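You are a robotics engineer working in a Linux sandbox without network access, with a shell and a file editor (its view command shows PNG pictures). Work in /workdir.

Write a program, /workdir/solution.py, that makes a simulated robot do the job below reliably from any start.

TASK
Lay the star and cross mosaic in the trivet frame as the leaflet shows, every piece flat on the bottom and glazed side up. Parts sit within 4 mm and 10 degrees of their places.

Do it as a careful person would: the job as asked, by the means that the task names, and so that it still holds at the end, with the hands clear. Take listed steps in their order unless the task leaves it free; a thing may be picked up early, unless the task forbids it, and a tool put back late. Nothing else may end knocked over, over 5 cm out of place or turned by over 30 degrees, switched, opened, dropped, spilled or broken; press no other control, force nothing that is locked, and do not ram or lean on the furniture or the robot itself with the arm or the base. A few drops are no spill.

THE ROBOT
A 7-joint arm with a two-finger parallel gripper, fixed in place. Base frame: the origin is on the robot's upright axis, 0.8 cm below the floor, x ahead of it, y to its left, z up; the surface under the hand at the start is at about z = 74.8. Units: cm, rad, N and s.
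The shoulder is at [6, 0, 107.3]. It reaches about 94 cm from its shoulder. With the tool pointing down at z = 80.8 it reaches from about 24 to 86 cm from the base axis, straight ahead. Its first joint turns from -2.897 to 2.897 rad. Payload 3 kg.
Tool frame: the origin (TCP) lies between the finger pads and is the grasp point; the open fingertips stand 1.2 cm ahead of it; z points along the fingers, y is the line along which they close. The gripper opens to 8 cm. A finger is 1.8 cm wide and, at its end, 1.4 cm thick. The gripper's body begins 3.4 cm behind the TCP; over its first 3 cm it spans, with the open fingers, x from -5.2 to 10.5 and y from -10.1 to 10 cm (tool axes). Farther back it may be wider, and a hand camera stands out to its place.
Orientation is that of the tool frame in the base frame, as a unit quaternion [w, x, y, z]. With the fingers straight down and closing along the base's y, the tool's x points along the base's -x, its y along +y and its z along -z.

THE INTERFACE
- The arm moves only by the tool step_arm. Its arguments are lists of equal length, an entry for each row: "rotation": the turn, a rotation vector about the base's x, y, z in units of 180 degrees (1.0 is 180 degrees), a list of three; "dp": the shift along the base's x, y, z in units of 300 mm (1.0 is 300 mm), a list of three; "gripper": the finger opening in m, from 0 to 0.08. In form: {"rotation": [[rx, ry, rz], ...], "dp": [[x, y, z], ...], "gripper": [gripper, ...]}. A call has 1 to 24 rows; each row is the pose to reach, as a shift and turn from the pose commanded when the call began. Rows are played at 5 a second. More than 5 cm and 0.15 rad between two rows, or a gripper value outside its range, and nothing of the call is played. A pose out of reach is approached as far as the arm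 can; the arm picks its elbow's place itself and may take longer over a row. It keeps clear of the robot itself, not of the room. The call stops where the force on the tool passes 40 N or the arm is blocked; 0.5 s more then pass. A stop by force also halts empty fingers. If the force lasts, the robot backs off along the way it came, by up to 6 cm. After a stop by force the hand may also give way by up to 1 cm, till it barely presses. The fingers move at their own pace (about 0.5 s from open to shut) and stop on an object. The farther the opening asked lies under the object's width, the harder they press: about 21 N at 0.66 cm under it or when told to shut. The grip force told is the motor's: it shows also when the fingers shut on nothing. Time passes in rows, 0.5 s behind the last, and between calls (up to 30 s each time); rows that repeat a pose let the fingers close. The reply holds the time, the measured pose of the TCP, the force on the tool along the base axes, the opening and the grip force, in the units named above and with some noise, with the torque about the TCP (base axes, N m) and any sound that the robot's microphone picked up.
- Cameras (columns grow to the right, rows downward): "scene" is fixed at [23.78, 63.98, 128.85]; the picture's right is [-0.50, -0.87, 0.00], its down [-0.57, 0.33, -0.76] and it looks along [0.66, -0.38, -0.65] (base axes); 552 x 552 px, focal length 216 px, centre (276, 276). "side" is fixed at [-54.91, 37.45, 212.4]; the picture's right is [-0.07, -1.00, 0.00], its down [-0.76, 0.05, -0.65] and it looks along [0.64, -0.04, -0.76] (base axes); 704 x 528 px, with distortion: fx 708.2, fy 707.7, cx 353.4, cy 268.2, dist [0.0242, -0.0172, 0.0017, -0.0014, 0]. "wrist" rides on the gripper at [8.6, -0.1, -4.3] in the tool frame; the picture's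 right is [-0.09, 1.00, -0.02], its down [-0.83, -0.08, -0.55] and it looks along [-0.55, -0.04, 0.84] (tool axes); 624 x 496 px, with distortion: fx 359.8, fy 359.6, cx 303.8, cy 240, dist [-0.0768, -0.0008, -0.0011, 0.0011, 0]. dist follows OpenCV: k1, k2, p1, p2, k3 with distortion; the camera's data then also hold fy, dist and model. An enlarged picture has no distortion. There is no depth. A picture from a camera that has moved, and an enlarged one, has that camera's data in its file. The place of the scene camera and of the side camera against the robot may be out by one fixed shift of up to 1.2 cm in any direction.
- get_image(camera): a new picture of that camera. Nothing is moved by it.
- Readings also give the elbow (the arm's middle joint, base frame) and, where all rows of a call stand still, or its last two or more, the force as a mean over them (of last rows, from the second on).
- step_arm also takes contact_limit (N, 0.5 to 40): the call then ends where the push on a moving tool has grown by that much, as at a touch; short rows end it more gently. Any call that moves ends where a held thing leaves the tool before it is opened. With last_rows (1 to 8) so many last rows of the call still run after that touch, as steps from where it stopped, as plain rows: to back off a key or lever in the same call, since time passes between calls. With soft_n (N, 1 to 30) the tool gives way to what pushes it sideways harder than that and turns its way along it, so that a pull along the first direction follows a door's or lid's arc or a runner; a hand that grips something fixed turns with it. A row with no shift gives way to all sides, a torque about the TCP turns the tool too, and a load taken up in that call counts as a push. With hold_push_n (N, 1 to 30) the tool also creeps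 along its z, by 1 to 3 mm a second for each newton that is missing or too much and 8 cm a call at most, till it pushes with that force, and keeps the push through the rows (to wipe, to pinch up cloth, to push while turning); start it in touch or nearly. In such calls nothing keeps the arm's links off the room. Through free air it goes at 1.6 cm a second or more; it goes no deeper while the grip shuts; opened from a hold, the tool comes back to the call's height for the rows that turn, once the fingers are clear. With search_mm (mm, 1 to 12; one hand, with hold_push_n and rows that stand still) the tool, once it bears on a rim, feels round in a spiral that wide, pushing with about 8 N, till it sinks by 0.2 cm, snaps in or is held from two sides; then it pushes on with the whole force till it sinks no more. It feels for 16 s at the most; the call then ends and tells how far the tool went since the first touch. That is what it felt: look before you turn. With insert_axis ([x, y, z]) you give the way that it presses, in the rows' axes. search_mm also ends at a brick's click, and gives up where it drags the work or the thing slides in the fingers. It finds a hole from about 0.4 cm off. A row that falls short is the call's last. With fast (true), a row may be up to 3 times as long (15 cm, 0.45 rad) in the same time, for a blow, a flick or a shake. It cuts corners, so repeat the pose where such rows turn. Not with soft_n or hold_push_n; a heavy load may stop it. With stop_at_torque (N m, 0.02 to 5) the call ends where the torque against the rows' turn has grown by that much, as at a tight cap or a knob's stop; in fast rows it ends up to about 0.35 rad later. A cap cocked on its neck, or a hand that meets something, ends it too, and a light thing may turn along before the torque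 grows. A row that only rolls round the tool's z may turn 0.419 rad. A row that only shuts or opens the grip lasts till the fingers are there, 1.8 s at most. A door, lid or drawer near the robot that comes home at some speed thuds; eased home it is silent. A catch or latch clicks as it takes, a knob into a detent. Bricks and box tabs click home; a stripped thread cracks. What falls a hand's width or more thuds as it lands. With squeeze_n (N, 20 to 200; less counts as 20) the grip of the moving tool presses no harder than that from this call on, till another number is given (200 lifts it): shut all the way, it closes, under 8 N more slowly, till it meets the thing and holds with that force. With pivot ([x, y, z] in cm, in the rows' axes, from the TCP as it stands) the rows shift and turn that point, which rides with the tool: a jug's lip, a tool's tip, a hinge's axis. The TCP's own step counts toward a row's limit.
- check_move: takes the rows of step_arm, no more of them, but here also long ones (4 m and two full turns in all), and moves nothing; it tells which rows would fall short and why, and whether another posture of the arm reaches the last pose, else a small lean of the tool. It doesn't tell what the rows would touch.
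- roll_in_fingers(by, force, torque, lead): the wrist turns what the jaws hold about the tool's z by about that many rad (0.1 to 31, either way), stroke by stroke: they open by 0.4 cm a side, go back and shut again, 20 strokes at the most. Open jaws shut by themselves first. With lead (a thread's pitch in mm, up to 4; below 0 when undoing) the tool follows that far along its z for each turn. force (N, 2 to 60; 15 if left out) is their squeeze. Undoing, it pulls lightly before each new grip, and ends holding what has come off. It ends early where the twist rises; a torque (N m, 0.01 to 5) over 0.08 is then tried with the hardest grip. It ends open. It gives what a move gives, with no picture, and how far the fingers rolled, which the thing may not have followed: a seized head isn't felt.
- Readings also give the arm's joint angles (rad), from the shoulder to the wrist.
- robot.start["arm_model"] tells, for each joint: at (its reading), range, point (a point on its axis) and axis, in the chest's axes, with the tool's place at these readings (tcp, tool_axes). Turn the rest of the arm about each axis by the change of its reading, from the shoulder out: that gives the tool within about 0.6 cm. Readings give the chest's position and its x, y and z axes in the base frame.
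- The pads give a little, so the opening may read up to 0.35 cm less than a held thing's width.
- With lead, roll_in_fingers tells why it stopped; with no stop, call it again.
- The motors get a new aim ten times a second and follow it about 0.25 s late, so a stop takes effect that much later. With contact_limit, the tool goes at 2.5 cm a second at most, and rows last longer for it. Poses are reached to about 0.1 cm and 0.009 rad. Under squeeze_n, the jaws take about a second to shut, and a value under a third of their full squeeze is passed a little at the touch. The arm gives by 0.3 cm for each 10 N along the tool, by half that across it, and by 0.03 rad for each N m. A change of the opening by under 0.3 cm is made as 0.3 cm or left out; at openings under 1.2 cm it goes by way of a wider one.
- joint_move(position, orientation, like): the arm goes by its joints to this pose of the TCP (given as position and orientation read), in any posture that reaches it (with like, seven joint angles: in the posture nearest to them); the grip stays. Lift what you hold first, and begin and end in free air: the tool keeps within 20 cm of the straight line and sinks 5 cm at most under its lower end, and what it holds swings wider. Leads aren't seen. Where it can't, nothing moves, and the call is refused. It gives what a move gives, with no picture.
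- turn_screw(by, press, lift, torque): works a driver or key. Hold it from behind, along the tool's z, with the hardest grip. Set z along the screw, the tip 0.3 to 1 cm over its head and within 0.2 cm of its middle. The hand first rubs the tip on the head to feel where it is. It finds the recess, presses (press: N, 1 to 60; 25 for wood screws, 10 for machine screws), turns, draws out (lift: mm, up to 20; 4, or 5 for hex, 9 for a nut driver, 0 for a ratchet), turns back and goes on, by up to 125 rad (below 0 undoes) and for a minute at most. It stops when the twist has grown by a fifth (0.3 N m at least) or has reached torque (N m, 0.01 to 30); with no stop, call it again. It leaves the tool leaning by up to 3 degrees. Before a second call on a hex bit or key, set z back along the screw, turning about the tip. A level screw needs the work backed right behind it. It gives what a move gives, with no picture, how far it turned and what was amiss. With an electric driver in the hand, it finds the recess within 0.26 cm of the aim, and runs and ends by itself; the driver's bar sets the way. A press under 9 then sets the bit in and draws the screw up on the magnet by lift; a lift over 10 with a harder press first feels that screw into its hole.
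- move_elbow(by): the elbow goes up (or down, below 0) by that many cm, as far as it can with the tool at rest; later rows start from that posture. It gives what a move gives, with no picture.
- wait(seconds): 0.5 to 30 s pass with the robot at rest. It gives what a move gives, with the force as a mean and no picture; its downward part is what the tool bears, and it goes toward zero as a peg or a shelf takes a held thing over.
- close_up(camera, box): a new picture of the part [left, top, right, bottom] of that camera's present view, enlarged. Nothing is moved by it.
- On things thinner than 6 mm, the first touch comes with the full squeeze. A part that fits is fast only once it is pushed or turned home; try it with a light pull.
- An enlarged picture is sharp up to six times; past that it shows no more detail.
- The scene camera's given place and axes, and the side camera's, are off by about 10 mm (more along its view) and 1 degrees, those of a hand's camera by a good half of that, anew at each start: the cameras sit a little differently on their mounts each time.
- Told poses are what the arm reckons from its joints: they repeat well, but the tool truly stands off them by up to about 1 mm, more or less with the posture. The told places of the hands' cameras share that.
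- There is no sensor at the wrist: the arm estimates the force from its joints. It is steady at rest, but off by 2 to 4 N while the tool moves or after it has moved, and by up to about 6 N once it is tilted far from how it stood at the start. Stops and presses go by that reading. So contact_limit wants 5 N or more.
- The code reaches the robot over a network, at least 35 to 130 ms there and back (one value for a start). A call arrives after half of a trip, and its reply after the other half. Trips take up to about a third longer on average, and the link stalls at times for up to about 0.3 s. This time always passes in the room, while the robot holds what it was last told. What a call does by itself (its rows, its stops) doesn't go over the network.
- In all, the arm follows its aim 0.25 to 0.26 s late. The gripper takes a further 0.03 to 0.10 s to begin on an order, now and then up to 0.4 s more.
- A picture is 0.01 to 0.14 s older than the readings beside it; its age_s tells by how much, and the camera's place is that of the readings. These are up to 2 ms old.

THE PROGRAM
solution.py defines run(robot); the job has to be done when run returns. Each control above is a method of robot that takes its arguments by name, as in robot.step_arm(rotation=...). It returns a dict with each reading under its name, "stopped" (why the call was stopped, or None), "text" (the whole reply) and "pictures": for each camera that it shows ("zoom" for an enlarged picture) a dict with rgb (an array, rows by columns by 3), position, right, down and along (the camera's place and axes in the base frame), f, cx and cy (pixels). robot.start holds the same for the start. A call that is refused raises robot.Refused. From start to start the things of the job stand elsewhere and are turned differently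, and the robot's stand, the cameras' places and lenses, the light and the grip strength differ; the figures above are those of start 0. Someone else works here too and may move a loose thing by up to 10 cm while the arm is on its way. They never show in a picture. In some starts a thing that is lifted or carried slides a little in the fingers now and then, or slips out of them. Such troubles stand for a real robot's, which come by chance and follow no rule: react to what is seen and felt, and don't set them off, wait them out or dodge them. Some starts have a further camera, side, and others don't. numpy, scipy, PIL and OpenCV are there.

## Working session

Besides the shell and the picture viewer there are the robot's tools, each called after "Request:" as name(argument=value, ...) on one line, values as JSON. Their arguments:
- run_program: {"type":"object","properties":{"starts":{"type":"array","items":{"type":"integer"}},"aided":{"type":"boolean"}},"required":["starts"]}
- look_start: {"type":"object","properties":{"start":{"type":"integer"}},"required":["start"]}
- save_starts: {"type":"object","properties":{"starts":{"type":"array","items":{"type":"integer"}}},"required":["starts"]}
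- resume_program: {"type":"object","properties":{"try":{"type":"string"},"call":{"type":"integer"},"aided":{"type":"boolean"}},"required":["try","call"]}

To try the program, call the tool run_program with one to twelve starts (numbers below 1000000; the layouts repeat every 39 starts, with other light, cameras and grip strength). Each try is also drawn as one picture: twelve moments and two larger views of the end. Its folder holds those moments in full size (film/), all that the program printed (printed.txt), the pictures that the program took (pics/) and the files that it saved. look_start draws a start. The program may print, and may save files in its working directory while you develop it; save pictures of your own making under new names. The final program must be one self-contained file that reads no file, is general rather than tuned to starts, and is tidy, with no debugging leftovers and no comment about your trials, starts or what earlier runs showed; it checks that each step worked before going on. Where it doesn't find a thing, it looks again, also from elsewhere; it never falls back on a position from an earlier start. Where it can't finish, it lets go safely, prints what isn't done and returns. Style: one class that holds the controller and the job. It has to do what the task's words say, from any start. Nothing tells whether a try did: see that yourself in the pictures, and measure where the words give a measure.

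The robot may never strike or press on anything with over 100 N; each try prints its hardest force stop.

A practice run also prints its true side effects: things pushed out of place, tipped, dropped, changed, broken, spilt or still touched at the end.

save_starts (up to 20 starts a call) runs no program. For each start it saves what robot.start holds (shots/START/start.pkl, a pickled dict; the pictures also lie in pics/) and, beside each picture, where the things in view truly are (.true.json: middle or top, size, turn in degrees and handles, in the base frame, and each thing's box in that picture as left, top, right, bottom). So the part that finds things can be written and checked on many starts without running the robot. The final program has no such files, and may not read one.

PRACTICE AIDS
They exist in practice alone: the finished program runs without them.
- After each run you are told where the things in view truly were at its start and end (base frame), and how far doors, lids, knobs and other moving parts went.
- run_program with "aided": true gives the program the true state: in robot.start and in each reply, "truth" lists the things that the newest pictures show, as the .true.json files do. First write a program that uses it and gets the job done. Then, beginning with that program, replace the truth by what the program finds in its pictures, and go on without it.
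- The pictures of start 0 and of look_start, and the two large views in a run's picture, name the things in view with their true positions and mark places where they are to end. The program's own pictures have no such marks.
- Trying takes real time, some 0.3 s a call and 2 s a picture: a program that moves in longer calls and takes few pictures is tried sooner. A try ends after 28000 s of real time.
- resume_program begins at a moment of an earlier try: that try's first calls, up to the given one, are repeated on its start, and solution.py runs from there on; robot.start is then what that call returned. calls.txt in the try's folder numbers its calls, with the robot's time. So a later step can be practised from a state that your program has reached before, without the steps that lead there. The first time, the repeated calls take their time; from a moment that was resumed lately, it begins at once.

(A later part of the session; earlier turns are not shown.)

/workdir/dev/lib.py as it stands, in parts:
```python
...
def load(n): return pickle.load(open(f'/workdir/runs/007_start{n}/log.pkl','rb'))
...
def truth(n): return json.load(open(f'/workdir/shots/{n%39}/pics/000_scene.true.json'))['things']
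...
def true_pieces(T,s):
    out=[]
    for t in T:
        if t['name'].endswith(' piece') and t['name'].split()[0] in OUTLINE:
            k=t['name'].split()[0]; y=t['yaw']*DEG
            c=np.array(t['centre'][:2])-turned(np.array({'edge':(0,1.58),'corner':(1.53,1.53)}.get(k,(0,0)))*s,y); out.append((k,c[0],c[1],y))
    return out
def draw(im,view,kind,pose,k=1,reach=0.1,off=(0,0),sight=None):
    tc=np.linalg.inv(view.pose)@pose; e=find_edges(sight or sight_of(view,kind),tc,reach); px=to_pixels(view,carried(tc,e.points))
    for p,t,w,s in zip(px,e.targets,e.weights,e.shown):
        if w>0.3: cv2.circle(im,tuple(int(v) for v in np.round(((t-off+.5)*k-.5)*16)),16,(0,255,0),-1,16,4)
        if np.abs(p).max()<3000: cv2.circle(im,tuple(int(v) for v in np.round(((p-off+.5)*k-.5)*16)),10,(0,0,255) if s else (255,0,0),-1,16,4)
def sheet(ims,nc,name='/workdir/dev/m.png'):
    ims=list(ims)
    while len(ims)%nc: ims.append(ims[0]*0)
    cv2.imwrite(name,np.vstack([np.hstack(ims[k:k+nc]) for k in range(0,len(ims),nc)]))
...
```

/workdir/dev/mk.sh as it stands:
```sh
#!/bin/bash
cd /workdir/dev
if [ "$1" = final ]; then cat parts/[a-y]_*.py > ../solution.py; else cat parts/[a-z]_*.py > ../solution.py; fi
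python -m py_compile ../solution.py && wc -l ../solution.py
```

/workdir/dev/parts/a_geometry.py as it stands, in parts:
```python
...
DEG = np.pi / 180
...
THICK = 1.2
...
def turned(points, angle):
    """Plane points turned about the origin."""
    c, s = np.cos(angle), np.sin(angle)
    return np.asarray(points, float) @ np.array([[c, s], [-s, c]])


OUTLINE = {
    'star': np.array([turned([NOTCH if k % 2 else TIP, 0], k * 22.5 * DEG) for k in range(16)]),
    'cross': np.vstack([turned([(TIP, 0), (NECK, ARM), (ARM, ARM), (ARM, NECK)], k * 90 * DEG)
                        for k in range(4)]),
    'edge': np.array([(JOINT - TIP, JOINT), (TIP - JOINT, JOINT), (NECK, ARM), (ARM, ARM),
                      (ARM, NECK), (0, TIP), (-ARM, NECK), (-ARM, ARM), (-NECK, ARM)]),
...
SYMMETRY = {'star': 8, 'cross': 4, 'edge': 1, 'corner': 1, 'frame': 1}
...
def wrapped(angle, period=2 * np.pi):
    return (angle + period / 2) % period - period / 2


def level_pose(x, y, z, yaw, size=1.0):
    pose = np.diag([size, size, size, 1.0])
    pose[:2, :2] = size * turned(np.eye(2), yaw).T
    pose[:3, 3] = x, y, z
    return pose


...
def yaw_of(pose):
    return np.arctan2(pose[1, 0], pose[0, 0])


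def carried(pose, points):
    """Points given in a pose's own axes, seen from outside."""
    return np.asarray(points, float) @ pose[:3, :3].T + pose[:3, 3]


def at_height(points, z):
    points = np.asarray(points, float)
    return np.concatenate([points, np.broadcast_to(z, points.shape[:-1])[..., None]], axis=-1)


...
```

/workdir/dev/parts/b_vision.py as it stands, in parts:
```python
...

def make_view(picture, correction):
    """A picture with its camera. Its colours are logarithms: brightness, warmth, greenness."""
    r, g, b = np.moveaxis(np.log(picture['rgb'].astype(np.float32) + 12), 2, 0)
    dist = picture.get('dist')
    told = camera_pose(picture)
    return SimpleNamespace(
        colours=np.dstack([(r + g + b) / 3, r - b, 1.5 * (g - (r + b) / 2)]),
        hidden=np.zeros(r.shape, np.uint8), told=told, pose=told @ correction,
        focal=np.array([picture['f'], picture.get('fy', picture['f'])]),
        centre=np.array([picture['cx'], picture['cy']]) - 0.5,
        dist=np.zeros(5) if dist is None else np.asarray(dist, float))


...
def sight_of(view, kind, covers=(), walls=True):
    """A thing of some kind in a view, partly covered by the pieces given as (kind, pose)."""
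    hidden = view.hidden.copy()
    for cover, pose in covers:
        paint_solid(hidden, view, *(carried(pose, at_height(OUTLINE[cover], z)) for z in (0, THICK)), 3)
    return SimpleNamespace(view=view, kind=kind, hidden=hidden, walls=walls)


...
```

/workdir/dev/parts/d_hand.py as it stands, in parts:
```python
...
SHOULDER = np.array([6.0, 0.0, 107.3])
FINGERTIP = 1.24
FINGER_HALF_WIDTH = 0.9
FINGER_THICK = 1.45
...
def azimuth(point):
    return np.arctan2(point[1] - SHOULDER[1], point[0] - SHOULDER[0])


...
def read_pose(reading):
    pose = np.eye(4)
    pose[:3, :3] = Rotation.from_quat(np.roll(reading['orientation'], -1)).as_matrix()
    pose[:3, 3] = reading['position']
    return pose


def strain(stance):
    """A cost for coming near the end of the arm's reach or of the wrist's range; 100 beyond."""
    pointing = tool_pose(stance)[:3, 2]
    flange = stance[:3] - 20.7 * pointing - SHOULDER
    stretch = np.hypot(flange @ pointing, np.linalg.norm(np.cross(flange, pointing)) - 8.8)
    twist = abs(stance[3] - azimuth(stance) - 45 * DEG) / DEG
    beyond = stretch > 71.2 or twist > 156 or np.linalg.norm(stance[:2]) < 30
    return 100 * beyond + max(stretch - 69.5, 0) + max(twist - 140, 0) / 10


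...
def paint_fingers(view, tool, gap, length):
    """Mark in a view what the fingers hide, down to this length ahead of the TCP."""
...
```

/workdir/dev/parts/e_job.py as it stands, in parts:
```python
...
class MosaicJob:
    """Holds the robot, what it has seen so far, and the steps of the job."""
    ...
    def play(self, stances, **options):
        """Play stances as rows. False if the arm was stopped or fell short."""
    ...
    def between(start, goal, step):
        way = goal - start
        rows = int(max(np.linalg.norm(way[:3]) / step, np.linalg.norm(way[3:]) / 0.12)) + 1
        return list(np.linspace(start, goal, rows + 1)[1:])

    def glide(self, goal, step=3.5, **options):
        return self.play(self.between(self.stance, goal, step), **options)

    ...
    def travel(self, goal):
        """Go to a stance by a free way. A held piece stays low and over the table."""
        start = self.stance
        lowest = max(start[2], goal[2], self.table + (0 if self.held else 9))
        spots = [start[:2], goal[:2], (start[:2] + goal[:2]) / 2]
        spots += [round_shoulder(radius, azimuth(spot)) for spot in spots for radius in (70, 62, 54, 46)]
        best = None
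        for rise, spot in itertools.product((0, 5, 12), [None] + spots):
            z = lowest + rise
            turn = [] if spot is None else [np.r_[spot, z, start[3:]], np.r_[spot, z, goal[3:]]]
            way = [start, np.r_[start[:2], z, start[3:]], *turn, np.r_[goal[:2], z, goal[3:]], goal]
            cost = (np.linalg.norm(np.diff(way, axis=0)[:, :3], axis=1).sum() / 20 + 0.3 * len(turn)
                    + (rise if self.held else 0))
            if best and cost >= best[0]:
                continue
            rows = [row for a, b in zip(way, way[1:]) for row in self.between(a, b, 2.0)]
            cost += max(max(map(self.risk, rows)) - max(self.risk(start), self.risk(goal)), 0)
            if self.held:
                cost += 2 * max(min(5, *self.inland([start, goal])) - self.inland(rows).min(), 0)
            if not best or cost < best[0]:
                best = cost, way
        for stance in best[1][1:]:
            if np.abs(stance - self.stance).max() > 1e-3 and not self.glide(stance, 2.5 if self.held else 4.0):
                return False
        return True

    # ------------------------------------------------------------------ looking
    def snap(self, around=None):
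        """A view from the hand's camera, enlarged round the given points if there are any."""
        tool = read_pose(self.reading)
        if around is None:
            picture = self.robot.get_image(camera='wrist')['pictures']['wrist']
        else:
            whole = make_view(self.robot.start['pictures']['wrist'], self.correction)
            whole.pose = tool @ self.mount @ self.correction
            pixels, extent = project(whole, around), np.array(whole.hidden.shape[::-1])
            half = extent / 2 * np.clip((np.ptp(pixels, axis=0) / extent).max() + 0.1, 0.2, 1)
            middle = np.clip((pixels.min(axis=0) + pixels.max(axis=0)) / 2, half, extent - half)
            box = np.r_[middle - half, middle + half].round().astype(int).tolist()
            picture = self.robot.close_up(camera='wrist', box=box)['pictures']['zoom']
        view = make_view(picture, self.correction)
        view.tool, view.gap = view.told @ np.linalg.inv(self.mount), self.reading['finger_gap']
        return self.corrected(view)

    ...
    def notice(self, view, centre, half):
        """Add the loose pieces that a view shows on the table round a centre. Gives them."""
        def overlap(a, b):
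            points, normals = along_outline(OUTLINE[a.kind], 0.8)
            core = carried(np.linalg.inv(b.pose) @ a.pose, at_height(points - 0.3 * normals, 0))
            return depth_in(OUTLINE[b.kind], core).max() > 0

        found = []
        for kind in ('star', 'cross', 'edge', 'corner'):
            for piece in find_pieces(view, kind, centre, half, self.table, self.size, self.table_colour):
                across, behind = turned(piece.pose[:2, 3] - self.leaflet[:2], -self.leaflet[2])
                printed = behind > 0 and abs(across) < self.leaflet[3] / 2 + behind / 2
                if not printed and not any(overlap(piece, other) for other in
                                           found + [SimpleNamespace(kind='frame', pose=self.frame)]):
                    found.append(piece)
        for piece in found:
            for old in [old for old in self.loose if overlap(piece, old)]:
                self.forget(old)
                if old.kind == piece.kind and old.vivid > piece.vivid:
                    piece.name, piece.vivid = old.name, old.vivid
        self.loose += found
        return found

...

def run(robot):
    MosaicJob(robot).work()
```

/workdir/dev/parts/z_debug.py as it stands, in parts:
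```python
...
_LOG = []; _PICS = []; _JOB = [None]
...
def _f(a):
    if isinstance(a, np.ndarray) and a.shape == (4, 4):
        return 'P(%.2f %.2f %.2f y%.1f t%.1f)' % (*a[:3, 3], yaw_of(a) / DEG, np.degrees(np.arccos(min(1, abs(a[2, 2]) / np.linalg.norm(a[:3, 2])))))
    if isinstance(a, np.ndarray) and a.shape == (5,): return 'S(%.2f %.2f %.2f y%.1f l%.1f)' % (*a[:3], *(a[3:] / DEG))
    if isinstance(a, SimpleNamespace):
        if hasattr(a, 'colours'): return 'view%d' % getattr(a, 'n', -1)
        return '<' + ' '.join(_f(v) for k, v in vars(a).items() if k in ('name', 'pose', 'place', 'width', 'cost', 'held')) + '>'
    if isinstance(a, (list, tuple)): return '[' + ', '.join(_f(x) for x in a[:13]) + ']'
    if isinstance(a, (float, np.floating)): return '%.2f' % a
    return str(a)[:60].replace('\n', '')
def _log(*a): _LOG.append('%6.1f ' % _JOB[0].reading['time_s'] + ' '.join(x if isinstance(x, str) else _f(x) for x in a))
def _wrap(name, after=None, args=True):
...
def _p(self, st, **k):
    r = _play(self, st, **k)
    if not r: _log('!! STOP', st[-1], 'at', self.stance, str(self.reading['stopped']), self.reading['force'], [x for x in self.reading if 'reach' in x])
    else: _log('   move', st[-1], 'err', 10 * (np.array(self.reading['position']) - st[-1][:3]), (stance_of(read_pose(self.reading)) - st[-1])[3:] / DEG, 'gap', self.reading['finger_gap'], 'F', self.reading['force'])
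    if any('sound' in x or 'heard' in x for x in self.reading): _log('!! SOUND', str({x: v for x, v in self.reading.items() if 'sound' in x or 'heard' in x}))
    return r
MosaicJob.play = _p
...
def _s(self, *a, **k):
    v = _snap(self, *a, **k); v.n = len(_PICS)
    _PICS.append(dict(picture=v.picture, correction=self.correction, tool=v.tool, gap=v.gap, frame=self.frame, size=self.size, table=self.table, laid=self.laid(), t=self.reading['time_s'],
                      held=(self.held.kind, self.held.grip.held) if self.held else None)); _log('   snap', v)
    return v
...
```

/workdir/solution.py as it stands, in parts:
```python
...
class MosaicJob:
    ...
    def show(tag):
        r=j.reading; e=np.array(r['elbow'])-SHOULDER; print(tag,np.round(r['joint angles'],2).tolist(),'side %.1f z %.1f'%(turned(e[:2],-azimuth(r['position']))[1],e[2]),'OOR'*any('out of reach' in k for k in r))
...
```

View /workdir/start0/pics/000_side.png

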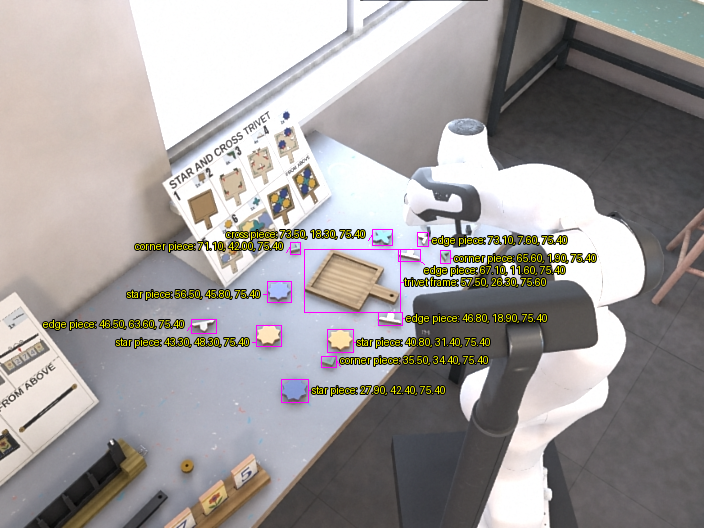

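```bash
cd /workdir && sed -n 70,100p runs/008_start0/log.txt | cut -c1-900; cat > dev/t15.py <<'E'
exec(open('/workdir/dev/lib.py').read())
P,S=pickle.load(open('/workdir/runs/008_start0/log.pkl','rb'))
for p in S['loose']: print(p.name,p.pose[:2,3],yaw_of(p.pose)/DEG)
print(np.array([(x,y,a/DEG) for k,x,y,a in true_pieces(truth(0),.976)]))
print([ (round(p['picture'].get('age_s',-1),2)) for p in P[:20]])
E
python dev/t15.py
```

```text
  82.7    snap view15
  84.7    move S(66.47 13.68 109.84 y12.8 l-17.0) err [-1.11  0.35 -1.04] [0.11 0.24] gap 0.00 F [-0.10, 0.00, 1.50]
  84.7    snap view16
  87.5    move S(66.81 -12.09 109.84 y-11.2 l-17.0) err [ 0.31 -0.16 -0.34] [0.13 0.02] gap 0.00 F [-0.10, 0.00, 0.30]
  87.5    snap view17
  87.5 notice view13 [12.13 61.7 ] 38 -> [<blue star P(27.66 42.37 74.84 y16.2 t0.0)>, <yellow star P(43.07 48.18 74.84 y18.2 t0.0)>, <edge P(47.87 63.76 74.84 y100.1 t0.0)>]
  87.5 notice view14 [36.71 53.86] 38 -> [<blue star P(27.85 42.43 74.84 y16.2 t0.0)>, <yellow star P(43.26 48.22 74.84 y17.8 t0.0)>, <yellow star P(40.65 31.45 74.84 y42.7 t0.0)>, <blue star P(56.47 45.65 74.84 y41.6 t0.0)>, <edge P(48.12 63.79 74.84 y99.9 t0.0)>, <edge P(70.26 48.02 74.84 y-41.6 t0.0)>, <corner P(33.48 33.60 74.84 y-23.0 t0.0)>, <corner P(70.08 39.86 74.84 y15.4 t0.0)>]
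  87.5 notice view15 [55.99 36.67] 38 -> [<yellow star P(43.34 48.26 74.84 y18.0 t0.0)>, <yellow star P(40.81 31.52 74.84 y42.2 t0.0)>, <blue star P(56.57 45.77 74.84 y41.1 t0.0)>, <cross P(73.37 18.16 74.84 y24.2 t0.0)>, <edge P(48.20 63.93 74.84 y99.7 t0.0)>, <edge P(65.57 12.00 74.84 y-110.2 t0.0)>, <edge P(45.22 19.34 74.84 y-106.7 t0.0)>, <edge P(72.28 6.09 74.84 y-27.4 t0.0)>, <edge P(69.98 48.49 74.84 y-41.3 t0.0)>, <corner P(66.31 3.72 74.84 y-159.7 t0.0)>, <corner P(33.57 33.71 74.84 y-23.2 t0.0)>, <corner P(70.17 40.01 74.84 y14.3 t0.0)>]
  87.5 notice view16 [66.59 13.15] 38 -> [<cross P(73.72 17.88 74.84 y23.8 t0.0)>, <edge P(65.89 11.80 74.84 y-110.6 t0.0)>, <edge P(72.57 5.84 74.84 y-27.5 t0.0)>, <corner P(76.20 -5.90 74.84 y-164.8 t0.0)>, <corner P(70.63 39.70 74.84 y16.0 t0.0)>, <corner P(66.61 3.52 74.84 y-160.8 t0.0)>]
  87.5 notice view17 [ 66.71 -12.59] 38 -> [<cross P(73.70 18.20 74.84 y24.2 t0.0)>, <edge P(65.90 12.05 74.84 y-110.3 t0.0)>, <edge P(72.61 6.14 74.84 y-27.6 t0.0)>, <corner P(66.71 3.81 74.84 y-160.1 t0.0)>, <corner P(76.30 -5.48 74.84 y-164.3 t0.0)>]
  87.5 survey -> None [blue star, blue star, corner, corner, corner, corner, cross, edge, edge, edge, edge, edge, yellow star] 14 1096
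  87.5 search corner None -> True
  87.5 plan corner -> [<corner P(33.57 33.71 74.84 y-23.2 t0.0)>, <P(1.94 -0.46 1.86 y180.0 t0.0) 0.72 0.00>, <corner P(6.40 -6.40 0.80 y90.0 t0.0)>, P(6.40 -6.40 0.80 y90.0 t0.0)]
  95.9    move S(35.53 33.37 109.84 y-23.2 l0.0) err [ 0.83 -1.5  -0.54] [0.03 0.11] gap 2.10 F [0.50, -0.10, 1.20]
  97.8 !! STOP S(35.53 33.37 83.71 y-23.2 l0.0) at S(35.48 33.29 102.21 y-23.2 l0.1) None [-1.60, 1.70, 1.60] [out of reach, approached as far as the arm can]
  97.8 take <corner P(33.57 33.71 74.84 y-23.2 t0.0)> <P(1.94 -0.46 1.86 y180.0 t0.0) 0.72 0.00> -> False
  97.8 lay_one corner -> None
  97.8 search corner None -> True
  97.8 plan corner -> [<corner P(33.57 33.71 74.84 y-23.2 t0.0)>, <P(1.94 -0.46 1.86 y180.0 t0.0) 0.72 0.00>, <corner P(6.40 -6.40 0.80 y90.0 t0.0)>, P(6.40 -6.40 0.80 y90.0 t0.0)]
  98.7    move S(35.53 33.37 102.21 y-23.2 l0.0) err [ 0.13  0.3  -0.1 ] [0.03 0.14] gap 2.10 F [-1.90, 1.30, 1.30]
  99.4 !! STOP S(35.53 33.37 83.71 y-23.2 l0.0) at S(35.55 33.39 101.89 y-23.2 l0.1) None [-1.80, 1.60, 1.40] [out of reach, approached as far as the arm can]
  99.4 take <corner P(33.57 33.71 74.84 y-23.2 t0.0)> <P(1.94 -0.46 1.86 y180.0 t0.0) 0.72 0.00> -> False
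  99.4 lay_one corner -> None
  99.4 search corner None -> True
  99.4 plan corner -> [<corner P(33.57 33.71 74.84 y-23.2 t0.0)>, <P(1.94 -0.46 1.86 y180.0 t0.0) 0.72 0.00>, <corner P(6.40 -6.40 0.80 y90.0 t0.0)>, P(6.40 -6.40 0.80 y90.0 t0.0)]
 100.3    move S(35.53 33.37 101.89 y-23.2 l0.0) err [0.23 0.2  0.1 ] [0.03 0.11] gap 2.10 F [-1.90, 1.60, 1.50]
 101.0 !! STOP S(35.53 33.37 83.71 y-23.2 l0.0) at S(35.55 33.38 101.60 y-23.2 l0.1) None [-1.80, 1.70, 1.20] [out of reach, approached as far as the arm can]
 101.0 take <corner P(33.57 33.71 74.84 y-23.2 t0.0)> <P(1.94 -0.46 1.86 y180.0 t0.0) 0.72 0.00> -> False
 101.0 lay_one corner -> None
 101.0 search corner None -> True
 101.0 plan corner -> [<corner P(33.57 33.71 74.84 y-23.2 t0.0)>, <P(1.94 -0.46 1.86 y180.0 t0.0) 0.72 0.00>, <corner P(6.40 -6.40 0.80 y90.0 t0.0)>, P(6.40 -6.40 0.80 y90.0 t0.0)]
blue star [27.851 42.434] 16.20110381440138
yellow star [43.343 48.264] 17.97016056605248
yellow star [40.81  31.517] 42.22604644987876
blue star [56.568 45.774] 41.1369747102672
edge [48.197 63.934] 99.69942813846816
edge [45.215 19.342] -106.69922139723954
edge [69.982 48.493] -41.28232427420355
corner [33.566 33.714] -23.209886224861457
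corner [70.628 39.705] 16.003889046366208
cross [73.701 18.199] 24.247455497428682
edge [65.895 12.054] -110.25688022258258
edge [72.613  6.142] -27.614850633713893
corner [66.714  3.807] -160.10635483109988
corner [76.3   -5.479] -164.2626037804183
[[  33.542   33.609  -23.   ]
 [  48.019   63.868  100.   ]
 [  27.9     42.4    152.   ]
 [  70.076   40.153   16.   ]
 [  65.651   12.127 -110.   ]
 [  40.8     31.4    -47.   ]
 [  66.526    3.798 -161.   ]
 [  72.4      6.226  -27.   ]
 [  56.5     45.8     -3.   ]
 [  76.224   -5.353 -164.   ]
 [  45.318   19.325 -106.   ]
 [  43.3     48.3    153.   ]
 [  73.5     18.3   -155.   ]]
[0.1, 0.08, 0.08, 0.09, 0.09, 0.09, 0.09, 0.08, 0.08, 0.09, 0.08, 0.07, 0.1, 0.1, 0.08, 0.07, 0.09, 0.08, 0.07]
```

```bash
cd /workdir && python - <<'E'
import re
p='dev/parts/e_job.py'; s=open(p).read()
s=s.replace('''        for stance in best[1][1:]:
            if np.abs(stance - self.stance).max() > 1e-3 and not self.glide(stance, 2.5 if self.held else 4.0):
                return False
        return True
''','''        return all(self.swing(stance) for stance in best[1][1:] if np.abs(stance - self.stance).max() > 1e-3)

    def swing(self, goal):
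        """Go straight through free air, and bring the elbow back up whenever it has sunk aside."""
        rows = self.between(self.stance, goal, 2.5 if self.held else 4.0)
        for stretch in np.array_split(rows, len(rows) // 15 + 1):
            arrived = self.play(stretch)
            if self.reading['stopped']:
                return False
            wrist = carried(self.commanded, [0, 0, -FLANGE])
            if not arrived or abs(turned(self.reading['elbow'][:2] - SHOULDER[:2], -azimuth(wrist))[1]) > 7:
                self.reading = self.robot.move_elbow(by=20)
            if not arrived and not self.glide(stretch[-1]):
                return False
        return True
''')
s=s.replace('''        tool = read_pose(self.reading)
        if around is None:''','''        self.reading = self.robot.wait(seconds=0.5)
        tool = read_pose(self.reading)
        if around is None:''')
s=s.replace('''                across, behind = turned(piece.pose[:2, 3] - self.leaflet[:2], -self.leaflet[2])
                printed = behind > 0 and abs(across) < self.leaflet[3] / 2 + behind / 2
''','''                outline = carried(piece.pose, at_height(OUTLINE[kind], 0))[:, :2]
                across, behind = turned(outline - self.leaflet[:2], -self.leaflet[2]).T
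                printed = np.any((behind > -0.5) & (np.abs(across) < self.leaflet[3] / 2 + behind / 2))
''')
open(p,'w').write(s)
p='dev/parts/d_hand.py'; s=open(p).read()
s=s.replace("FINGERTIP = 1.24\n","FLANGE, FINGERTIP = 20.7, 1.24     # behind and ahead of the TCP\n").replace("20.7 * pointing","FLANGE * pointing")
open(p,'w').write(s)
p='dev/parts/z_debug.py'; s=open(p).read()
s=s.replace("""    if isinstance(a, np.ndarray) and a.shape == (5,):""","""    if isinstance(a, np.ndarray) and a.shape == (5,) and a[2] > 50:""")
s=s.replace("'gap', self.reading['finger_gap'], 'F', self.reading['force'])","'gap', self.reading['finger_gap'], 'F', self.reading['force'], 'j', self.reading['joint angles'][:3])")
s=s.replace("t=self.reading['time_s'],","t=self.reading['time_s'], truth=self.robot.truth,")
s=s[:s.index('def run(robot):')]+'''class _Spy:
    def __init__(self, robot): self.r = robot; self.start = robot.start; self.Refused = robot.Refused; self.truth = None; self.calls = 0
    def __getattr__(self, name):
        def call(**k):
            r = getattr(self.r, name)(**k); self.calls += 1
            if name in ('get_image', 'close_up'): self.truth = r.get('truth')
            if name in ('move_elbow', 'joint_move'): _log('   ' + name, r['joint angles'])
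            if any('sound' in x or 'heard' in x for x in r): _log('!! SOUND', str({x: v for x, v in r.items() if 'sound' in x or 'heard' in x}))
            return r
        return call
def _things(T): return T['things'] if isinstance(T, dict) else T
def _score(job, robot):
    T = _things(robot.get_image(camera='wrist')['truth'])
    t = [t for t in T if t['name'] == 'trivet frame'][0]; s = job.size; y = t['yaw'] * DEG
    F = level_pose(*(np.array(t['centre'][:2]) + turned([0, 3.5 * s], y)), t['foot_top_z'][0], y, s); out = []
    for slot in job.slots:
        P = F @ slot.place; want = carried(P, [*{'edge': (0, 1.58), 'corner': (1.53, 1.53)}.get(slot.kind, (0, 0)), THICK / 2])
        c = [t for t in T if t['name'] == slot.kind + ' piece']
        if not c: out.append((999, 0, 0)); continue
        t = min(c, key=lambda t: np.linalg.norm(t['centre'] - want))
        out.append((10 * np.linalg.norm((t['centre'] - want)[:2]), 10 * abs(t['centre'][2] - want[2]), abs(wrapped(t['yaw'] * DEG - yaw_of(P), 2 * np.pi / SYMMETRY[slot.kind])) / DEG))
    _log('SCORE', str(np.round(out, 1).tolist())); print('worst mm/dz/deg', np.max(out, axis=0).round(1))
def run(robot):
    job = _JOB[0] = MosaicJob(_Spy(robot)); t0 = time.process_time()
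    try:
        getattr(job, 'run', job.work)()
        if 'truth' in robot.start: _score(job, robot)
    except Exception:
        _LOG.append('!! ' + traceback.format_exc()); print(traceback.format_exc()[-400:])
    open('log.txt', 'w').write('\\n'.join(_LOG) + '\\n')
    state = {k: v for k, v in vars(job).items() if k not in ('robot', 'reading')}
    pickle.dump((_PICS, state), open('log.pkl', 'wb'))
    print('cpu %.0f pics %d stops %d' % (time.process_time() - t0, len(_PICS), sum('!!' in l for l in _LOG)))
'''
s=s.replace("""    if any('sound' in x or 'heard' in x for x in self.reading): _log('!! SOUND', str({x: v for x, v in self.reading.items() if 'sound' in x or 'heard' in x}))\n""","")
s=s.replace("""_LOG.append('%6.1f ' % _JOB[0].reading['time_s'] +""","""_LOG.append('%6.1f c%d ' % (_JOB[0].reading['time_s'], _JOB[0].robot.calls) +""")
open(p,'w').write(s)
E
dev/mk.sh
```

```text
1218 ../solution.py
```

Request:
run_program(starts=[0], aided=true)

```text
start 0: the program ran to its end; ended at 1500 s after 1162 calls; force stops 0; side effects: none; picture: runs/011_start0/film.png
truly, at the start (base frame, cm): trivet frame middle [57.5, 26.3, 75.6], turned -29.0 degrees; corner piece middle [35.5, 34.4, 75.4], turned -23.0 degrees; edge piece middle [46.5, 63.6, 75.4], turned 100.0 degrees; star piece middle [27.9, 42.4, 75.4], turned 152.0 degrees; corner piece middle [71.1, 42.0, 75.4], turned 16.0 degrees; edge piece middle [67.1, 11.6, 75.4], turned -110.0 degrees; star piece middle [40.8, 31.4, 75.4], turned -47.0 degrees; corner piece middle [65.6, 1.9, 75.4], turned -161.0 degrees; edge piece middle [73.1, 7.6, 75.4], turned -27.0 degrees; star piece middle [56.5, 45.8, 75.4], turned -3.0 degrees; corner piece middle [75.2, -7.2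, 75.4], turned -164.0 degrees; edge piece middle [46.8, 18.9, 75.4], turned -106.0 degrees; star piece middle [43.3, 48.3, 75.4], turned 153.0 degrees; cross piece middle [73.5, 18.3, 75.4], turned -155.0 degrees
truly, at the end (base frame, cm): trivet frame middle [57.5, 26.3, 75.6], turned -29.0 degrees; corner piece middle [60.9, 22.6, 76.2], turned 61.0 degrees; edge piece middle [56.9, 25.1, 76.2], turned -30.0 degrees; star piece middle [27.9, 42.4, 75.4], turned 152.0 degrees; corner piece middle [65.5, 31.0, 76.2], turned 151.0 degrees; edge piece middle [55.0, 31.5, 76.2], turned -120.0 degrees; star piece middle [40.8, 31.4, 75.4], turned -47.0 degrees; corner piece middle [52.8, 27.6, 76.2], turned -30.0 degrees; edge piece middle [61.3, 8.7, 75.4], turned 150.0 degrees; star piece middle [56.5, 45.8, 75.4], turned -3.0 degrees; corner piece middle [57.3, 35.6, 76.2], turned -121.0 degrees; edge piece middle [63.3, 26.8, 76.2], turned 60.0 degrees; star piece middle [43.3, 48.3, 75.4], turned 153.0 degrees; cross piece middle [73.5, 18.3, 75.4], turned -155.0 degrees; leaflet middle [81.1, 52.5, 88.4], turned -41.0 degrees
worst mm/dz/deg [205.9   8.7  89. ]
cpu 37 pics 239 stops 1
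```

```bash
cd /workdir; grep -v "   move\|   snap" runs/011_start0/log.txt | cut -c1-230 | sed -n '14,175p' | grep -v "search\|lay_one\| lay \|take\|notice"
```

```text
  72.7 c52 survey -> None [blue star, blue star, corner, corner, corner, corner, cross, edge, edge, edge, edge, yellow star, yellow star] 13 1021
  72.7 c52 plan corner -> [<corner P(33.56 33.47 74.82 y-22.3 t0.0)>, <P(1.94 -0.46 1.86 y180.0 t0.0) 0.72 0.00>, <corner P(6.40 -6.40 0.80 y90.0 t0.0)>, P(6.40 -6.40 0.80 y90.0 t0.0)]
  91.0 c60 set_fingers 0 -> 0.62
  98.2 c65    fit corner [ 1.46  0.06  0.25  0.02 -0.01 -0.03] [0.79] [0.9]
  98.2 c65 measure_held -> True P(2.08 -0.46 1.89 y179.8 t0.1)
  99.3 c67    fit frame [-0.53  0.4  -0.07  0.    0.   -0.02] [0.46] [0.95]
  99.3 c67 locate_frame -> True P(59.15 29.25 74.81 y-29.5 t0.0)
 106.4 c72 lower S(62.16 22.76 77.48 y60.3 l-0.0) 0.28 -> True off mm [-0.11 -0.5  -0.2 ]
 107.6 c73 set_fingers 1.42 -> 1.43
 111.1 c77    fit frame [ 0.25 -0.29 -0.15  0.    0.    0.01] [0.94] [0.99]
 111.1 c77 locate_frame -> True P(59.16 29.22 74.79 y-29.4 t0.0)
 111.1 c77    fit corner [-1.24  0.14  0.    0.    0.    0.15] [1.] [1.]
 111.1 c77 inspect <corner P(6.40 -6.40 0.80 y90.0 t0.0)> view15 -> True RES P(-0.12 0.01 -0.00 y0.9 t0.0)
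 111.1 c77 plan corner -> [<corner P(66.51 3.84 74.82 y-158.7 t0.0)>, <P(1.94 0.46 1.86 y-90.0 t0.0) 0.72 0.00>, <corner P(-6.40 -6.40 0.80 y0.0 t0.0)>, P(-6.40 -6.40 0.80 y0.0 t0.0)]
 123.5 c85 set_fingers 0 -> 0.62
 132.2 c91    fit corner [0.14 0.07 0.02 0.01 0.05 0.05] [0.76] [0.97]
 132.2 c91 measure_held -> True P(1.95 0.48 1.86 y-89.7 t0.3)
 133.3 c93    fit frame [-0.33  0.48  0.14  0.    0.    0.02] [0.57] [0.94]
 133.3 c93 locate_frame -> True P(59.16 29.27 74.81 y-29.3 t0.0)
 140.3 c98 lower S(51.99 28.34 77.46 y61.0 l0.3) 0.31 -> True off mm [ 0.19 -0.04  0.14]
 141.3 c99 set_fingers 1.42 -> 1.43
 145.0 c103    fit frame [ 0.43 -0.19  0.05  0.    0.   -0.01] [0.93] [0.99]
 145.0 c103 locate_frame -> True P(59.18 29.24 74.81 y-29.3 t0.0)
 145.0 c103    fit corner [0.25 2.02 0.   0.   0.   0.02] [1.] [0.89]
 145.0 c103 inspect <corner P(-6.40 -6.40 0.80 y0.0 t0.0)> view19 -> True RES P(0.02 0.20 -0.00 y0.1 t0.0)
 145.0 c103 plan corner -> [<corner P(76.18 -5.41 74.82 y-164.5 t0.0)>, <P(1.94 0.46 1.86 y-90.0 t0.0) 0.72 0.00>, <corner P(-6.40 6.40 0.80 y-90.0 t0.0)>, P(-6.40 6.40 0.80 y-90.0 t0.0)]
 157.5 c111 set_fingers 0 -> 0.62
 166.0 c117    fit corner [0.32 0.04 0.21 0.   0.03 0.05] [0.78] [0.92]
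 166.0 c117 measure_held -> True P(1.97 0.47 1.88 y-89.7 t0.2)
 167.1 c119    fit frame [-0.1   0.02  0.22  0.    0.    0.01] [0.43] [0.95]
 167.1 c119 locate_frame -> True P(59.18 29.24 74.83 y-29.3 t0.0)
 174.2 c124 lower S(58.27 36.40 77.50 y-29.0 l0.2) 0.28 -> True off mm [-0.45 -0.31 -0.41]
 175.4 c125 set_fingers 1.42 -> 1.43
 179.0 c129    fit frame [ 0.07 -0.34  0.22  0.    0.   -0.01] [0.87] [1.]
 179.0 c129 locate_frame -> True P(59.17 29.21 74.85 y-29.3 t0.0)
 179.0 c129    fit corner [ 1.16  0.22  0.    0.    0.   -0.2 ] [1.] [0.9]
 179.0 c129 inspect <corner P(-6.40 6.40 0.80 y-90.0 t0.0)> view23 -> True RES P(0.12 0.02 -0.00 y-1.1 t0.0)
 179.0 c129 plan corner -> [<corner P(70.09 40.13 74.82 y16.1 t0.0)>, <P(2.02 -0.46 1.52 y180.0 t10.0) 0.72 1.46>, <corner P(6.40 6.40 0.80 y180.0 t0.0)>, P(6.40 6.40 0.80 y180.0 t0.0)]
 188.5 c136 set_fingers 0 -> 0.62
 199.3 c144    fit corner [ 0.48  0.01 -0.04  0.01  0.   -0.05] [0.6] [0.95]
 199.3 c144 measure_held -> True P(2.06 -0.47 1.51 y179.7 t10.0)
 200.5 c146    fit frame [ 0.44 -0.4  -0.07  0.    0.   -0.02] [0.42] [0.9]
 200.5 c146 locate_frame -> True P(59.18 29.16 74.85 y-29.4 t0.0)
 207.2 c151 lower S(65.95 32.01 77.48 y150.3 l10.0) 0.43 -> True off mm [0.43 0.13 0.2 ]
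 208.3 c152 set_fingers 1.42 -> 1.43
 211.9 c156    fit frame [-0.08  0.26 -0.25  0.    0.    0.01] [0.68] [1.]
 211.9 c156 locate_frame -> True P(59.19 29.18 74.82 y-29.3 t0.0)
 211.9 c156    fit corner [1.63 0.49 0.   0.   0.   0.11] [1.] [1.]
 211.9 c156 inspect <corner P(6.40 6.40 0.80 y180.0 t0.0)> view27 -> True RES P(0.16 0.05 -0.00 y0.6 t0.0)
 211.9 c156 plan edge -> [<edge P(47.97 63.81 74.82 y100.4 t0.0)>, <P(1.94 -0.00 1.86 y-90.0 t0.0) 1.64 0.00>, <edge P(0.00 -6.40 0.80 y0.0 t0.0)>, P(0.00 -6.40 0.80 y0.0 t0.0)]
 221.9 c163 set_fingers 0 -> 1.54
 230.4 c169    fit edge [-0.4   0.06 -0.2   0.03  0.   -0.16] [0.9] [0.97]
 230.4 c169 measure_held -> True P(1.90 -0.03 1.84 y-90.9 t0.2)
 231.5 c171    fit frame [-0.51  0.41 -0.07  0.    0.   -0.01] [0.65] [0.98]
 231.5 c171 locate_frame -> True P(59.17 29.24 74.82 y-29.4 t0.0)
 239.3 c176 lower S(57.03 25.44 77.44 y59.7 l0.0) 0.10 -> True off mm [ 0.39 -0.07 -0.43]
 240.4 c177 set_fingers 2.34 -> 2.35
 244.0 c181    fit frame [-0.   -0.04 -0.24  0.    0.    0.01] [0.76] [1.]
 244.0 c181 locate_frame -> True P(59.16 29.24 74.79 y-29.4 t0.0)
 244.0 c181    fit edge [-0.19 -0.24  0.    0.    0.   -0.09] [1.] [0.89]
 244.0 c181 inspect <edge P(0.00 -6.40 0.80 y0.0 t0.0)> view31 -> True RES P(-0.02 -0.02 -0.00 y-0.5 t0.0)
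 244.0 c181 plan edge -> [<edge P(45.31 19.18 74.82 y-106.1 t0.0)>, <P(1.94 -0.00 1.86 y-90.0 t0.0) 1.64 0.00>, <edge P(6.40 -0.00 0.80 y90.0 t0.0)>, P(6.40 -0.00 0.80 y90.0 t0.0)]
 254.4 c188 set_fingers 0 -> 1.54
 264.1 c194    fit edge [ 0.79  0.07 -0.29  0.01  0.01 -0.05] [0.91] [0.97]
 264.1 c194 measure_held -> True P(2.02 -0.00 1.83 y-90.3 t0.1)
 265.2 c196    fit frame [ 0.24 -0.27  0.19  0.    0.    0.  ] [0.56] [1.]
 265.2 c196 locate_frame -> True P(59.17 29.20 74.81 y-29.4 t0.0)
 272.9 c201 lower S(62.87 27.13 77.43 y150.3 l0.0) 0.10 -> True off mm [-0.34 -0.29  0.02]
 273.9 c202 set_fingers 2.34 -> 2.35
 277.5 c206    fit frame [-0.15 -0.21 -0.08  0.    0.   -0.  ] [0.75] [1.]
 277.5 c206 locate_frame -> True P(59.15 29.19 74.80 y-29.4 t0.0)
 277.5 c206    fit edge [-1.35 -0.56  0.    0.    0.   -0.12] [1.] [1.]
 277.5 c206 inspect <edge P(6.40 -0.00 0.80 y90.0 t0.0)> view35 -> True RES P(-0.14 -0.06 -0.00 y-0.7 t0.0)
 277.5 c206 plan edge -> [<edge P(65.64 12.06 74.82 y-109.9 t0.0)>, <P(1.94 -0.00 1.86 y-90.0 t0.0) 1.64 0.00>, <edge P(-6.40 0.00 0.80 y-90.0 t0.0)>, P(-6.40 0.00 0.80 y-90.0 t0.0)]
 291.0 c214 set_fingers 0 -> 1.54
 297.2 c219    fit edge [ 0.54  0.05  0.08  0.02 -0.03 -0.09] [0.92] [0.97]
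 297.2 c219 measure_held -> True P(1.99 -0.01 1.88 y-90.5 t0.2)
 298.3 c221    fit frame [0.13 0.35 0.26 0.   0.   0.02] [0.62] [0.98]
 298.3 c221 locate_frame -> True P(59.18 29.22 74.83 y-29.3 t0.0)
 305.8 c226 lower S(55.45 31.29 77.48 y-29.8 l-0.1) 0.10 -> True off mm [-0.42 -0.04 -0.03]
 306.9 c227 set_fingers 2.34 -> 2.35
 310.5 c231    fit frame [ 0.25  0.04  0.    0.    0.   -0.  ] [0.71] [1.]
 310.5 c231 locate_frame -> True P(59.20 29.21 74.83 y-29.3 t0.0)
 310.5 c231    fit edge [ 0.28 -0.91  0.    0.    0.   -0.01] [1.] [0.95]
 310.5 c231 inspect <edge P(-6.40 0.00 0.80 y-90.0 t0.0)> view39 -> True RES P(0.03 -0.09 -0.00 y-0.1 t0.0)
 310.5 c231 plan edge -> [<edge P(72.52 6.20 74.82 y-27.0 t0.0)>, <P(0.00 -1.55 1.86 y180.0 t0.0) 2.89 0.50>, <edge P(0.00 6.40 0.80 y180.0 t0.0)>, P(0.00 6.40 0.80 y180.0 t0.0)]
 320.7 c238 set_fingers 0 -> 2.80
 331.6 c245    fit edge [ 0.18  0.15  0.05  0.01 -0.06  0.03] [0.77] [0.99]
 331.6 c245 measure_held -> True P(0.02 -1.53 1.87 y-179.8 t0.3)
 332.7 c247    fit frame [ 0.13 -0.53 -0.02  0.    0.   -0.01] [0.17] [0.98]
 332.7 c247 locate_frame -> False P(59.20 29.21 74.83 y-29.3 t0.0)
 332.7 c247 resting_place -> P(62.00 10.00 74.82 y150.0 t0.0)
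 337.4 c251    fit edge [-0.08  0.06  0.04  0.01  0.02 -0.  ] [0.77] [1.]
 337.4 c251 measure_held -> True P(0.01 -1.53 1.87 y-179.8 t0.2)
 342.8 c253 set_fingers 3.60 -> 3.58
 346.1 c257 put_down -> None
 350.5 c261    fit frame [-0.1  -0.38 -0.15  0.    0.   -0.01] [0.64] [1.]
 350.5 c261 locate_frame -> True P(59.17 29.18 74.81 y-29.3 t0.0)
 350.5 c261 plan edge -> [<edge P(61.99 9.92 74.82 y150.5 t0.0)>, <P(0.00 -1.55 1.86 y180.0 t0.0) 2.89 0.50>, <edge P(0.00 6.40 0.80 y180.0 t0.0)>, P(0.00 6.40 0.80 y180.0 t0.0)]
 360.8 c268 set_fingers 0 -> 2.80
 366.9 c273    fit edge [-0.62  0.18 -0.13  0.01 -0.05 -0.02] [0.8] [1.]
 366.9 c273 measure_held -> True P(-0.07 -1.53 1.85 y179.9 t0.3)
 368.0 c275    fit frame [0.1  0.18 0.01 0.   0.   0.  ] [0.18] [0.95]
 368.0 c275 locate_frame -> False P(59.17 29.18 74.81 y-29.3 t0.0)
 368.0 c275 resting_place -> P(62.00 10.00 74.82 y150.0 t0.0)
 372.7 c279    fit edge [-0.19  0.07  0.08  0.01  0.01 -0.01] [0.78] [0.97]
 372.7 c279 measure_held -> True P(-0.09 -1.52 1.86 y179.8 t0.3)
 378.1 c281 set_fingers 3.60 -> 3.58
 381.5 c285 put_down -> None
 385.8 c289    fit frame [-0.21 -0.06 -0.11  0.    0.   -0.  ] [0.64] [1.]
 385.8 c289 locate_frame -> True P(59.15 29.18 74.80 y-29.3 t0.0)
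```

View /workdir/runs/011_start0/film.png

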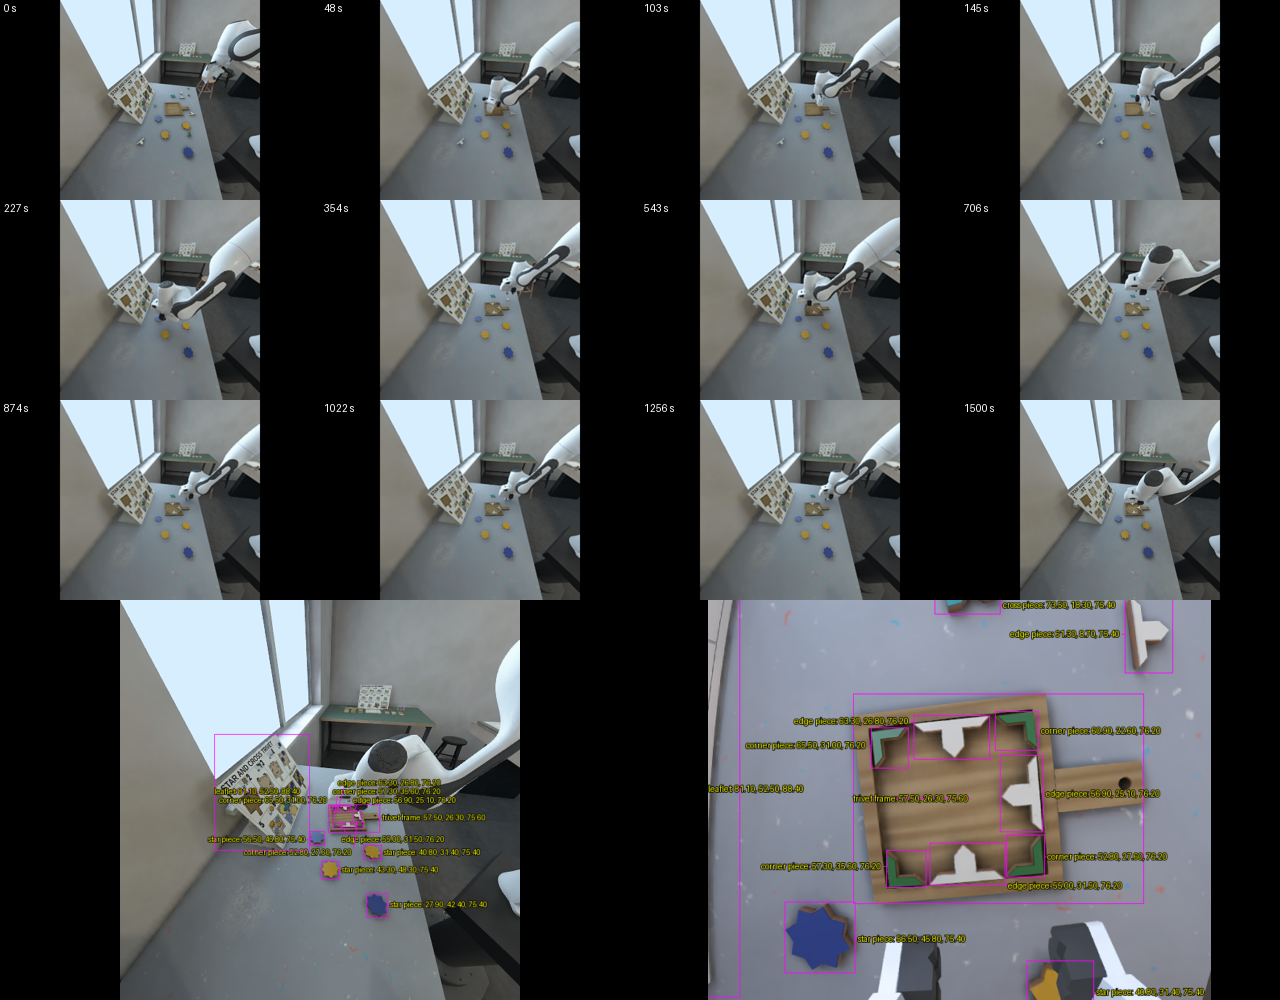

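```bash
cd /workdir && grep -B1 "put_down" runs/011_start0/log.txt | grep notice | sed 's/.*\(<edge[^>]*>\).*/\1/' | tr '\n' ' '; echo; sed -n '/ c65 /,/ c77 /p' runs/011_start0/log.txt | grep move | cut -c1-200; grep "!!" runs/011_start0/log.txt | cut -c1-200; sed -n 70,76p runs/011_start0/calls.txt | cut -c1-600
```

```text
<edge P(61.99 9.92 74.82 y150.5 t0.0)> <edge P(61.97 9.85 74.82 y149.8 t0.0)> <edge P(62.05 9.88 74.82 y149.3 t0.0)> <edge P(61.95 9.93 74.82 y149.8 t0.0)> <edge P(62.00 9.93 74.82 y150.3 t0.0)> <edge P(62.01 9.99 74.82 y149.9 t0.0)> <edge P(61.95 9.96 74.82 y149.9 t0.0)> <edge P(61.96 9.80 74.82 y150.6 t0.0)> <edge P(61.96 9.83 74.82 y150.3 t0.0)> <edge P(62.03 9.98 74.82 y149.5 t0.0)> <edge P(62.02 10.00 74.82 y150.0 t0.0)> <edge P(62.02 9.97 74.82 y149.8 t0.0)> <edge P(62.05 9.95 74.82 y148.6 t0.0)> <edge P(62.03 9.98 74.82 y149.7 t0.0)> <edge P(62.06 9.99 74.82 y149.6 t0.0)> <edge P(62.01 9.94 74.82 y150.2 t0.0)> <edge P(62.17 9.97 74.82 y149.4 t0.0)> <edge P(62.06 9.93 74.82 y149.8 t0.0)> <edge P(62.15 9.96 74.82 y149.5 t0.0)> <edge P(62.04 9.88 74.82 y149.5 t0.0)> <edge P(62.04 9.99 74.82 y149.8 t0.0)> <edge P(62.04 9.98 74.82 y150.1 t0.0)> <edge P(62.10 9.93 74.82 y149.8 t0.0)> <edge P(61.99 9.91 74.82 y150.4 t0.0)> <edge P(62.01 9.95 74.82 y150.5 t0.0)> <edge P(62.03 10.03 74.82 y150.1 t0.0)> <edge P(61.99 9.91 74.82 y149.7 t0.0)> <edge P(62.05 10.16 74.82 y149.7 t0.0)> <edge P(62.00 10.00 74.82 y149.9 t0.0)> <edge P(62.02 10.01 74.82 y149.6 t0.0)> <edge P(61.99 9.96 74.82 y150.0 t0.0)> <edge P(62.01 9.89 74.82 y150.0 t0.0)> <edge P(62.03 10.04 74.82 y149.7 t0.0)> 
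 100.8 c68    move S(62.16 22.76 79.50 y60.3 l-0.0) err [ 0.69 -0.3  -0.04] [-0.08  0.26] gap 0.62 F [-0.40, -0.20, 1.20] j [0.13, 0.62, 0.25]
 101.7 c69    move S(62.13 22.77 79.31 y60.3 l-0.0) err [ 0.94 -0.45 -0.66] [-0.08  0.32] gap 0.62 F [0.10, 0.60, 1.30] j [0.13, 0.63, 0.24]
 102.5 c70    move S(62.10 22.79 79.14 y60.3 l-0.0) err [ 0.14 -0.09  0.42] [-0.08  0.36] gap 0.62 F [0.40, 0.10, 1.20] j [0.14, 0.63, 0.24]
 103.5 c71    move S(62.12 22.78 78.90 y60.3 l-0.0) err [ 0.99 -0.49 -0.4 ] [-0.08  0.26] gap 0.62 F [0.40, -0.30, 0.70] j [0.14, 0.64, 0.24]
 106.4 c72    move S(62.09 22.79 77.78 y60.3 l-0.0) err [ 0.58 -0.84 -0.37] [-0.08  0.26] gap 0.62 F [0.70, -0.30, 0.50] j [0.14, 0.66, 0.23]
 107.6 c73    move S(62.09 22.79 77.78 y60.3 l-0.0) err [ 0.98 -0.04 -0.37] [-0.18 -0.09] gap 1.43 F [0.80, -0.40, 0.70] j [0.15, 0.66, 0.23]
 108.9 c74    move S(62.09 22.79 79.28 y60.3 l-0.0) err [ 0.48 -0.14 -0.17] [-0.18 -0.09] gap 1.43 F [0.50, 0.10, -0.20] j [0.14, 0.63, 0.24]
 110.1 c75    move S(62.09 22.79 86.28 y60.3 l-0.0) err [ 0.08 -0.54 -0.27] [-0.24 -0.09] gap 1.43 F [0.50, -0.10, 0.50] j [0.10, 0.48, 0.29]
  48.3 c34 !! STOP S(59.18 29.19 75.83 y209.4 l0.0) at S(59.12 29.21 76.84 y209.5 l-0.1) stopped in row 16: the force on the tool changed by as much as was asked; the commanded pose now lies on the ro
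70 102.5 s step_arm
71 103.5 s step_arm
72 106.4 s step_arm
73 107.6 s step_arm
74 108.9 s step_arm
75 110.1 s step_arm
76 111.1 s wait
```

```bash
cd /workdir && cat > dev/show.py <<'E'
# show.py RUN ncols scale i j k ... : views of a run with the frame/held/laid outlines drawn
exec(open('/workdir/dev/lib.py').read())
def vw(p):
    v=make_view(p['picture'],p['correction']); v.tool=p['tool']; v.gap=p['gap']; paint_fingers(v,v.tool,v.gap,0.6 if p['held'] else FINGERTIP); return v
def loadrun(r): return pickle.load(open(glob.glob('/workdir/runs/%s*/log.pkl'%r)[0] if '_' not in r else '/workdir/runs/%s/log.pkl'%r,'rb'))
if __name__=='__main__' and sys.argv[0].endswith('show.py'):
    P,S=loadrun(sys.argv[1]); k=float(sys.argv[3]); ims=[]
    for a in sys.argv[4:]:
        i=int(a.rstrip('d')); p=P[i]; im=cv2.resize(p['picture']['rgb'][...,::-1],None,fx=k*624/p['picture']['rgb'].shape[1],fy=k*624/p['picture']['rgb'].shape[1],interpolation=cv2.INTER_AREA)
        kk=im.shape[1]/p['picture']['rgb'].shape[1]
        if a.endswith('d'):
            v=vw(p); cov=p['laid']+([(p['held'][0],p['tool']@p['held'][1])] if p['held'] else [])
            draw(im,v,'frame',p['frame'],kk,sight=sight_of(v,'frame',cov))
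            for kind,pose in cov: draw(im,v,kind,pose,kk)
        im=cv2.resize(im,(int(624*k),int(496*k))); cv2.putText(im,str(i),(4,18),0,0.6,(0,255,255),2); ims.append(im)
    sheet(ims,int(sys.argv[2]))
E
python dev/show.py 011 3 0.75 13 14 15 17 18 19 33 34 35
```

```text
(no output)
```

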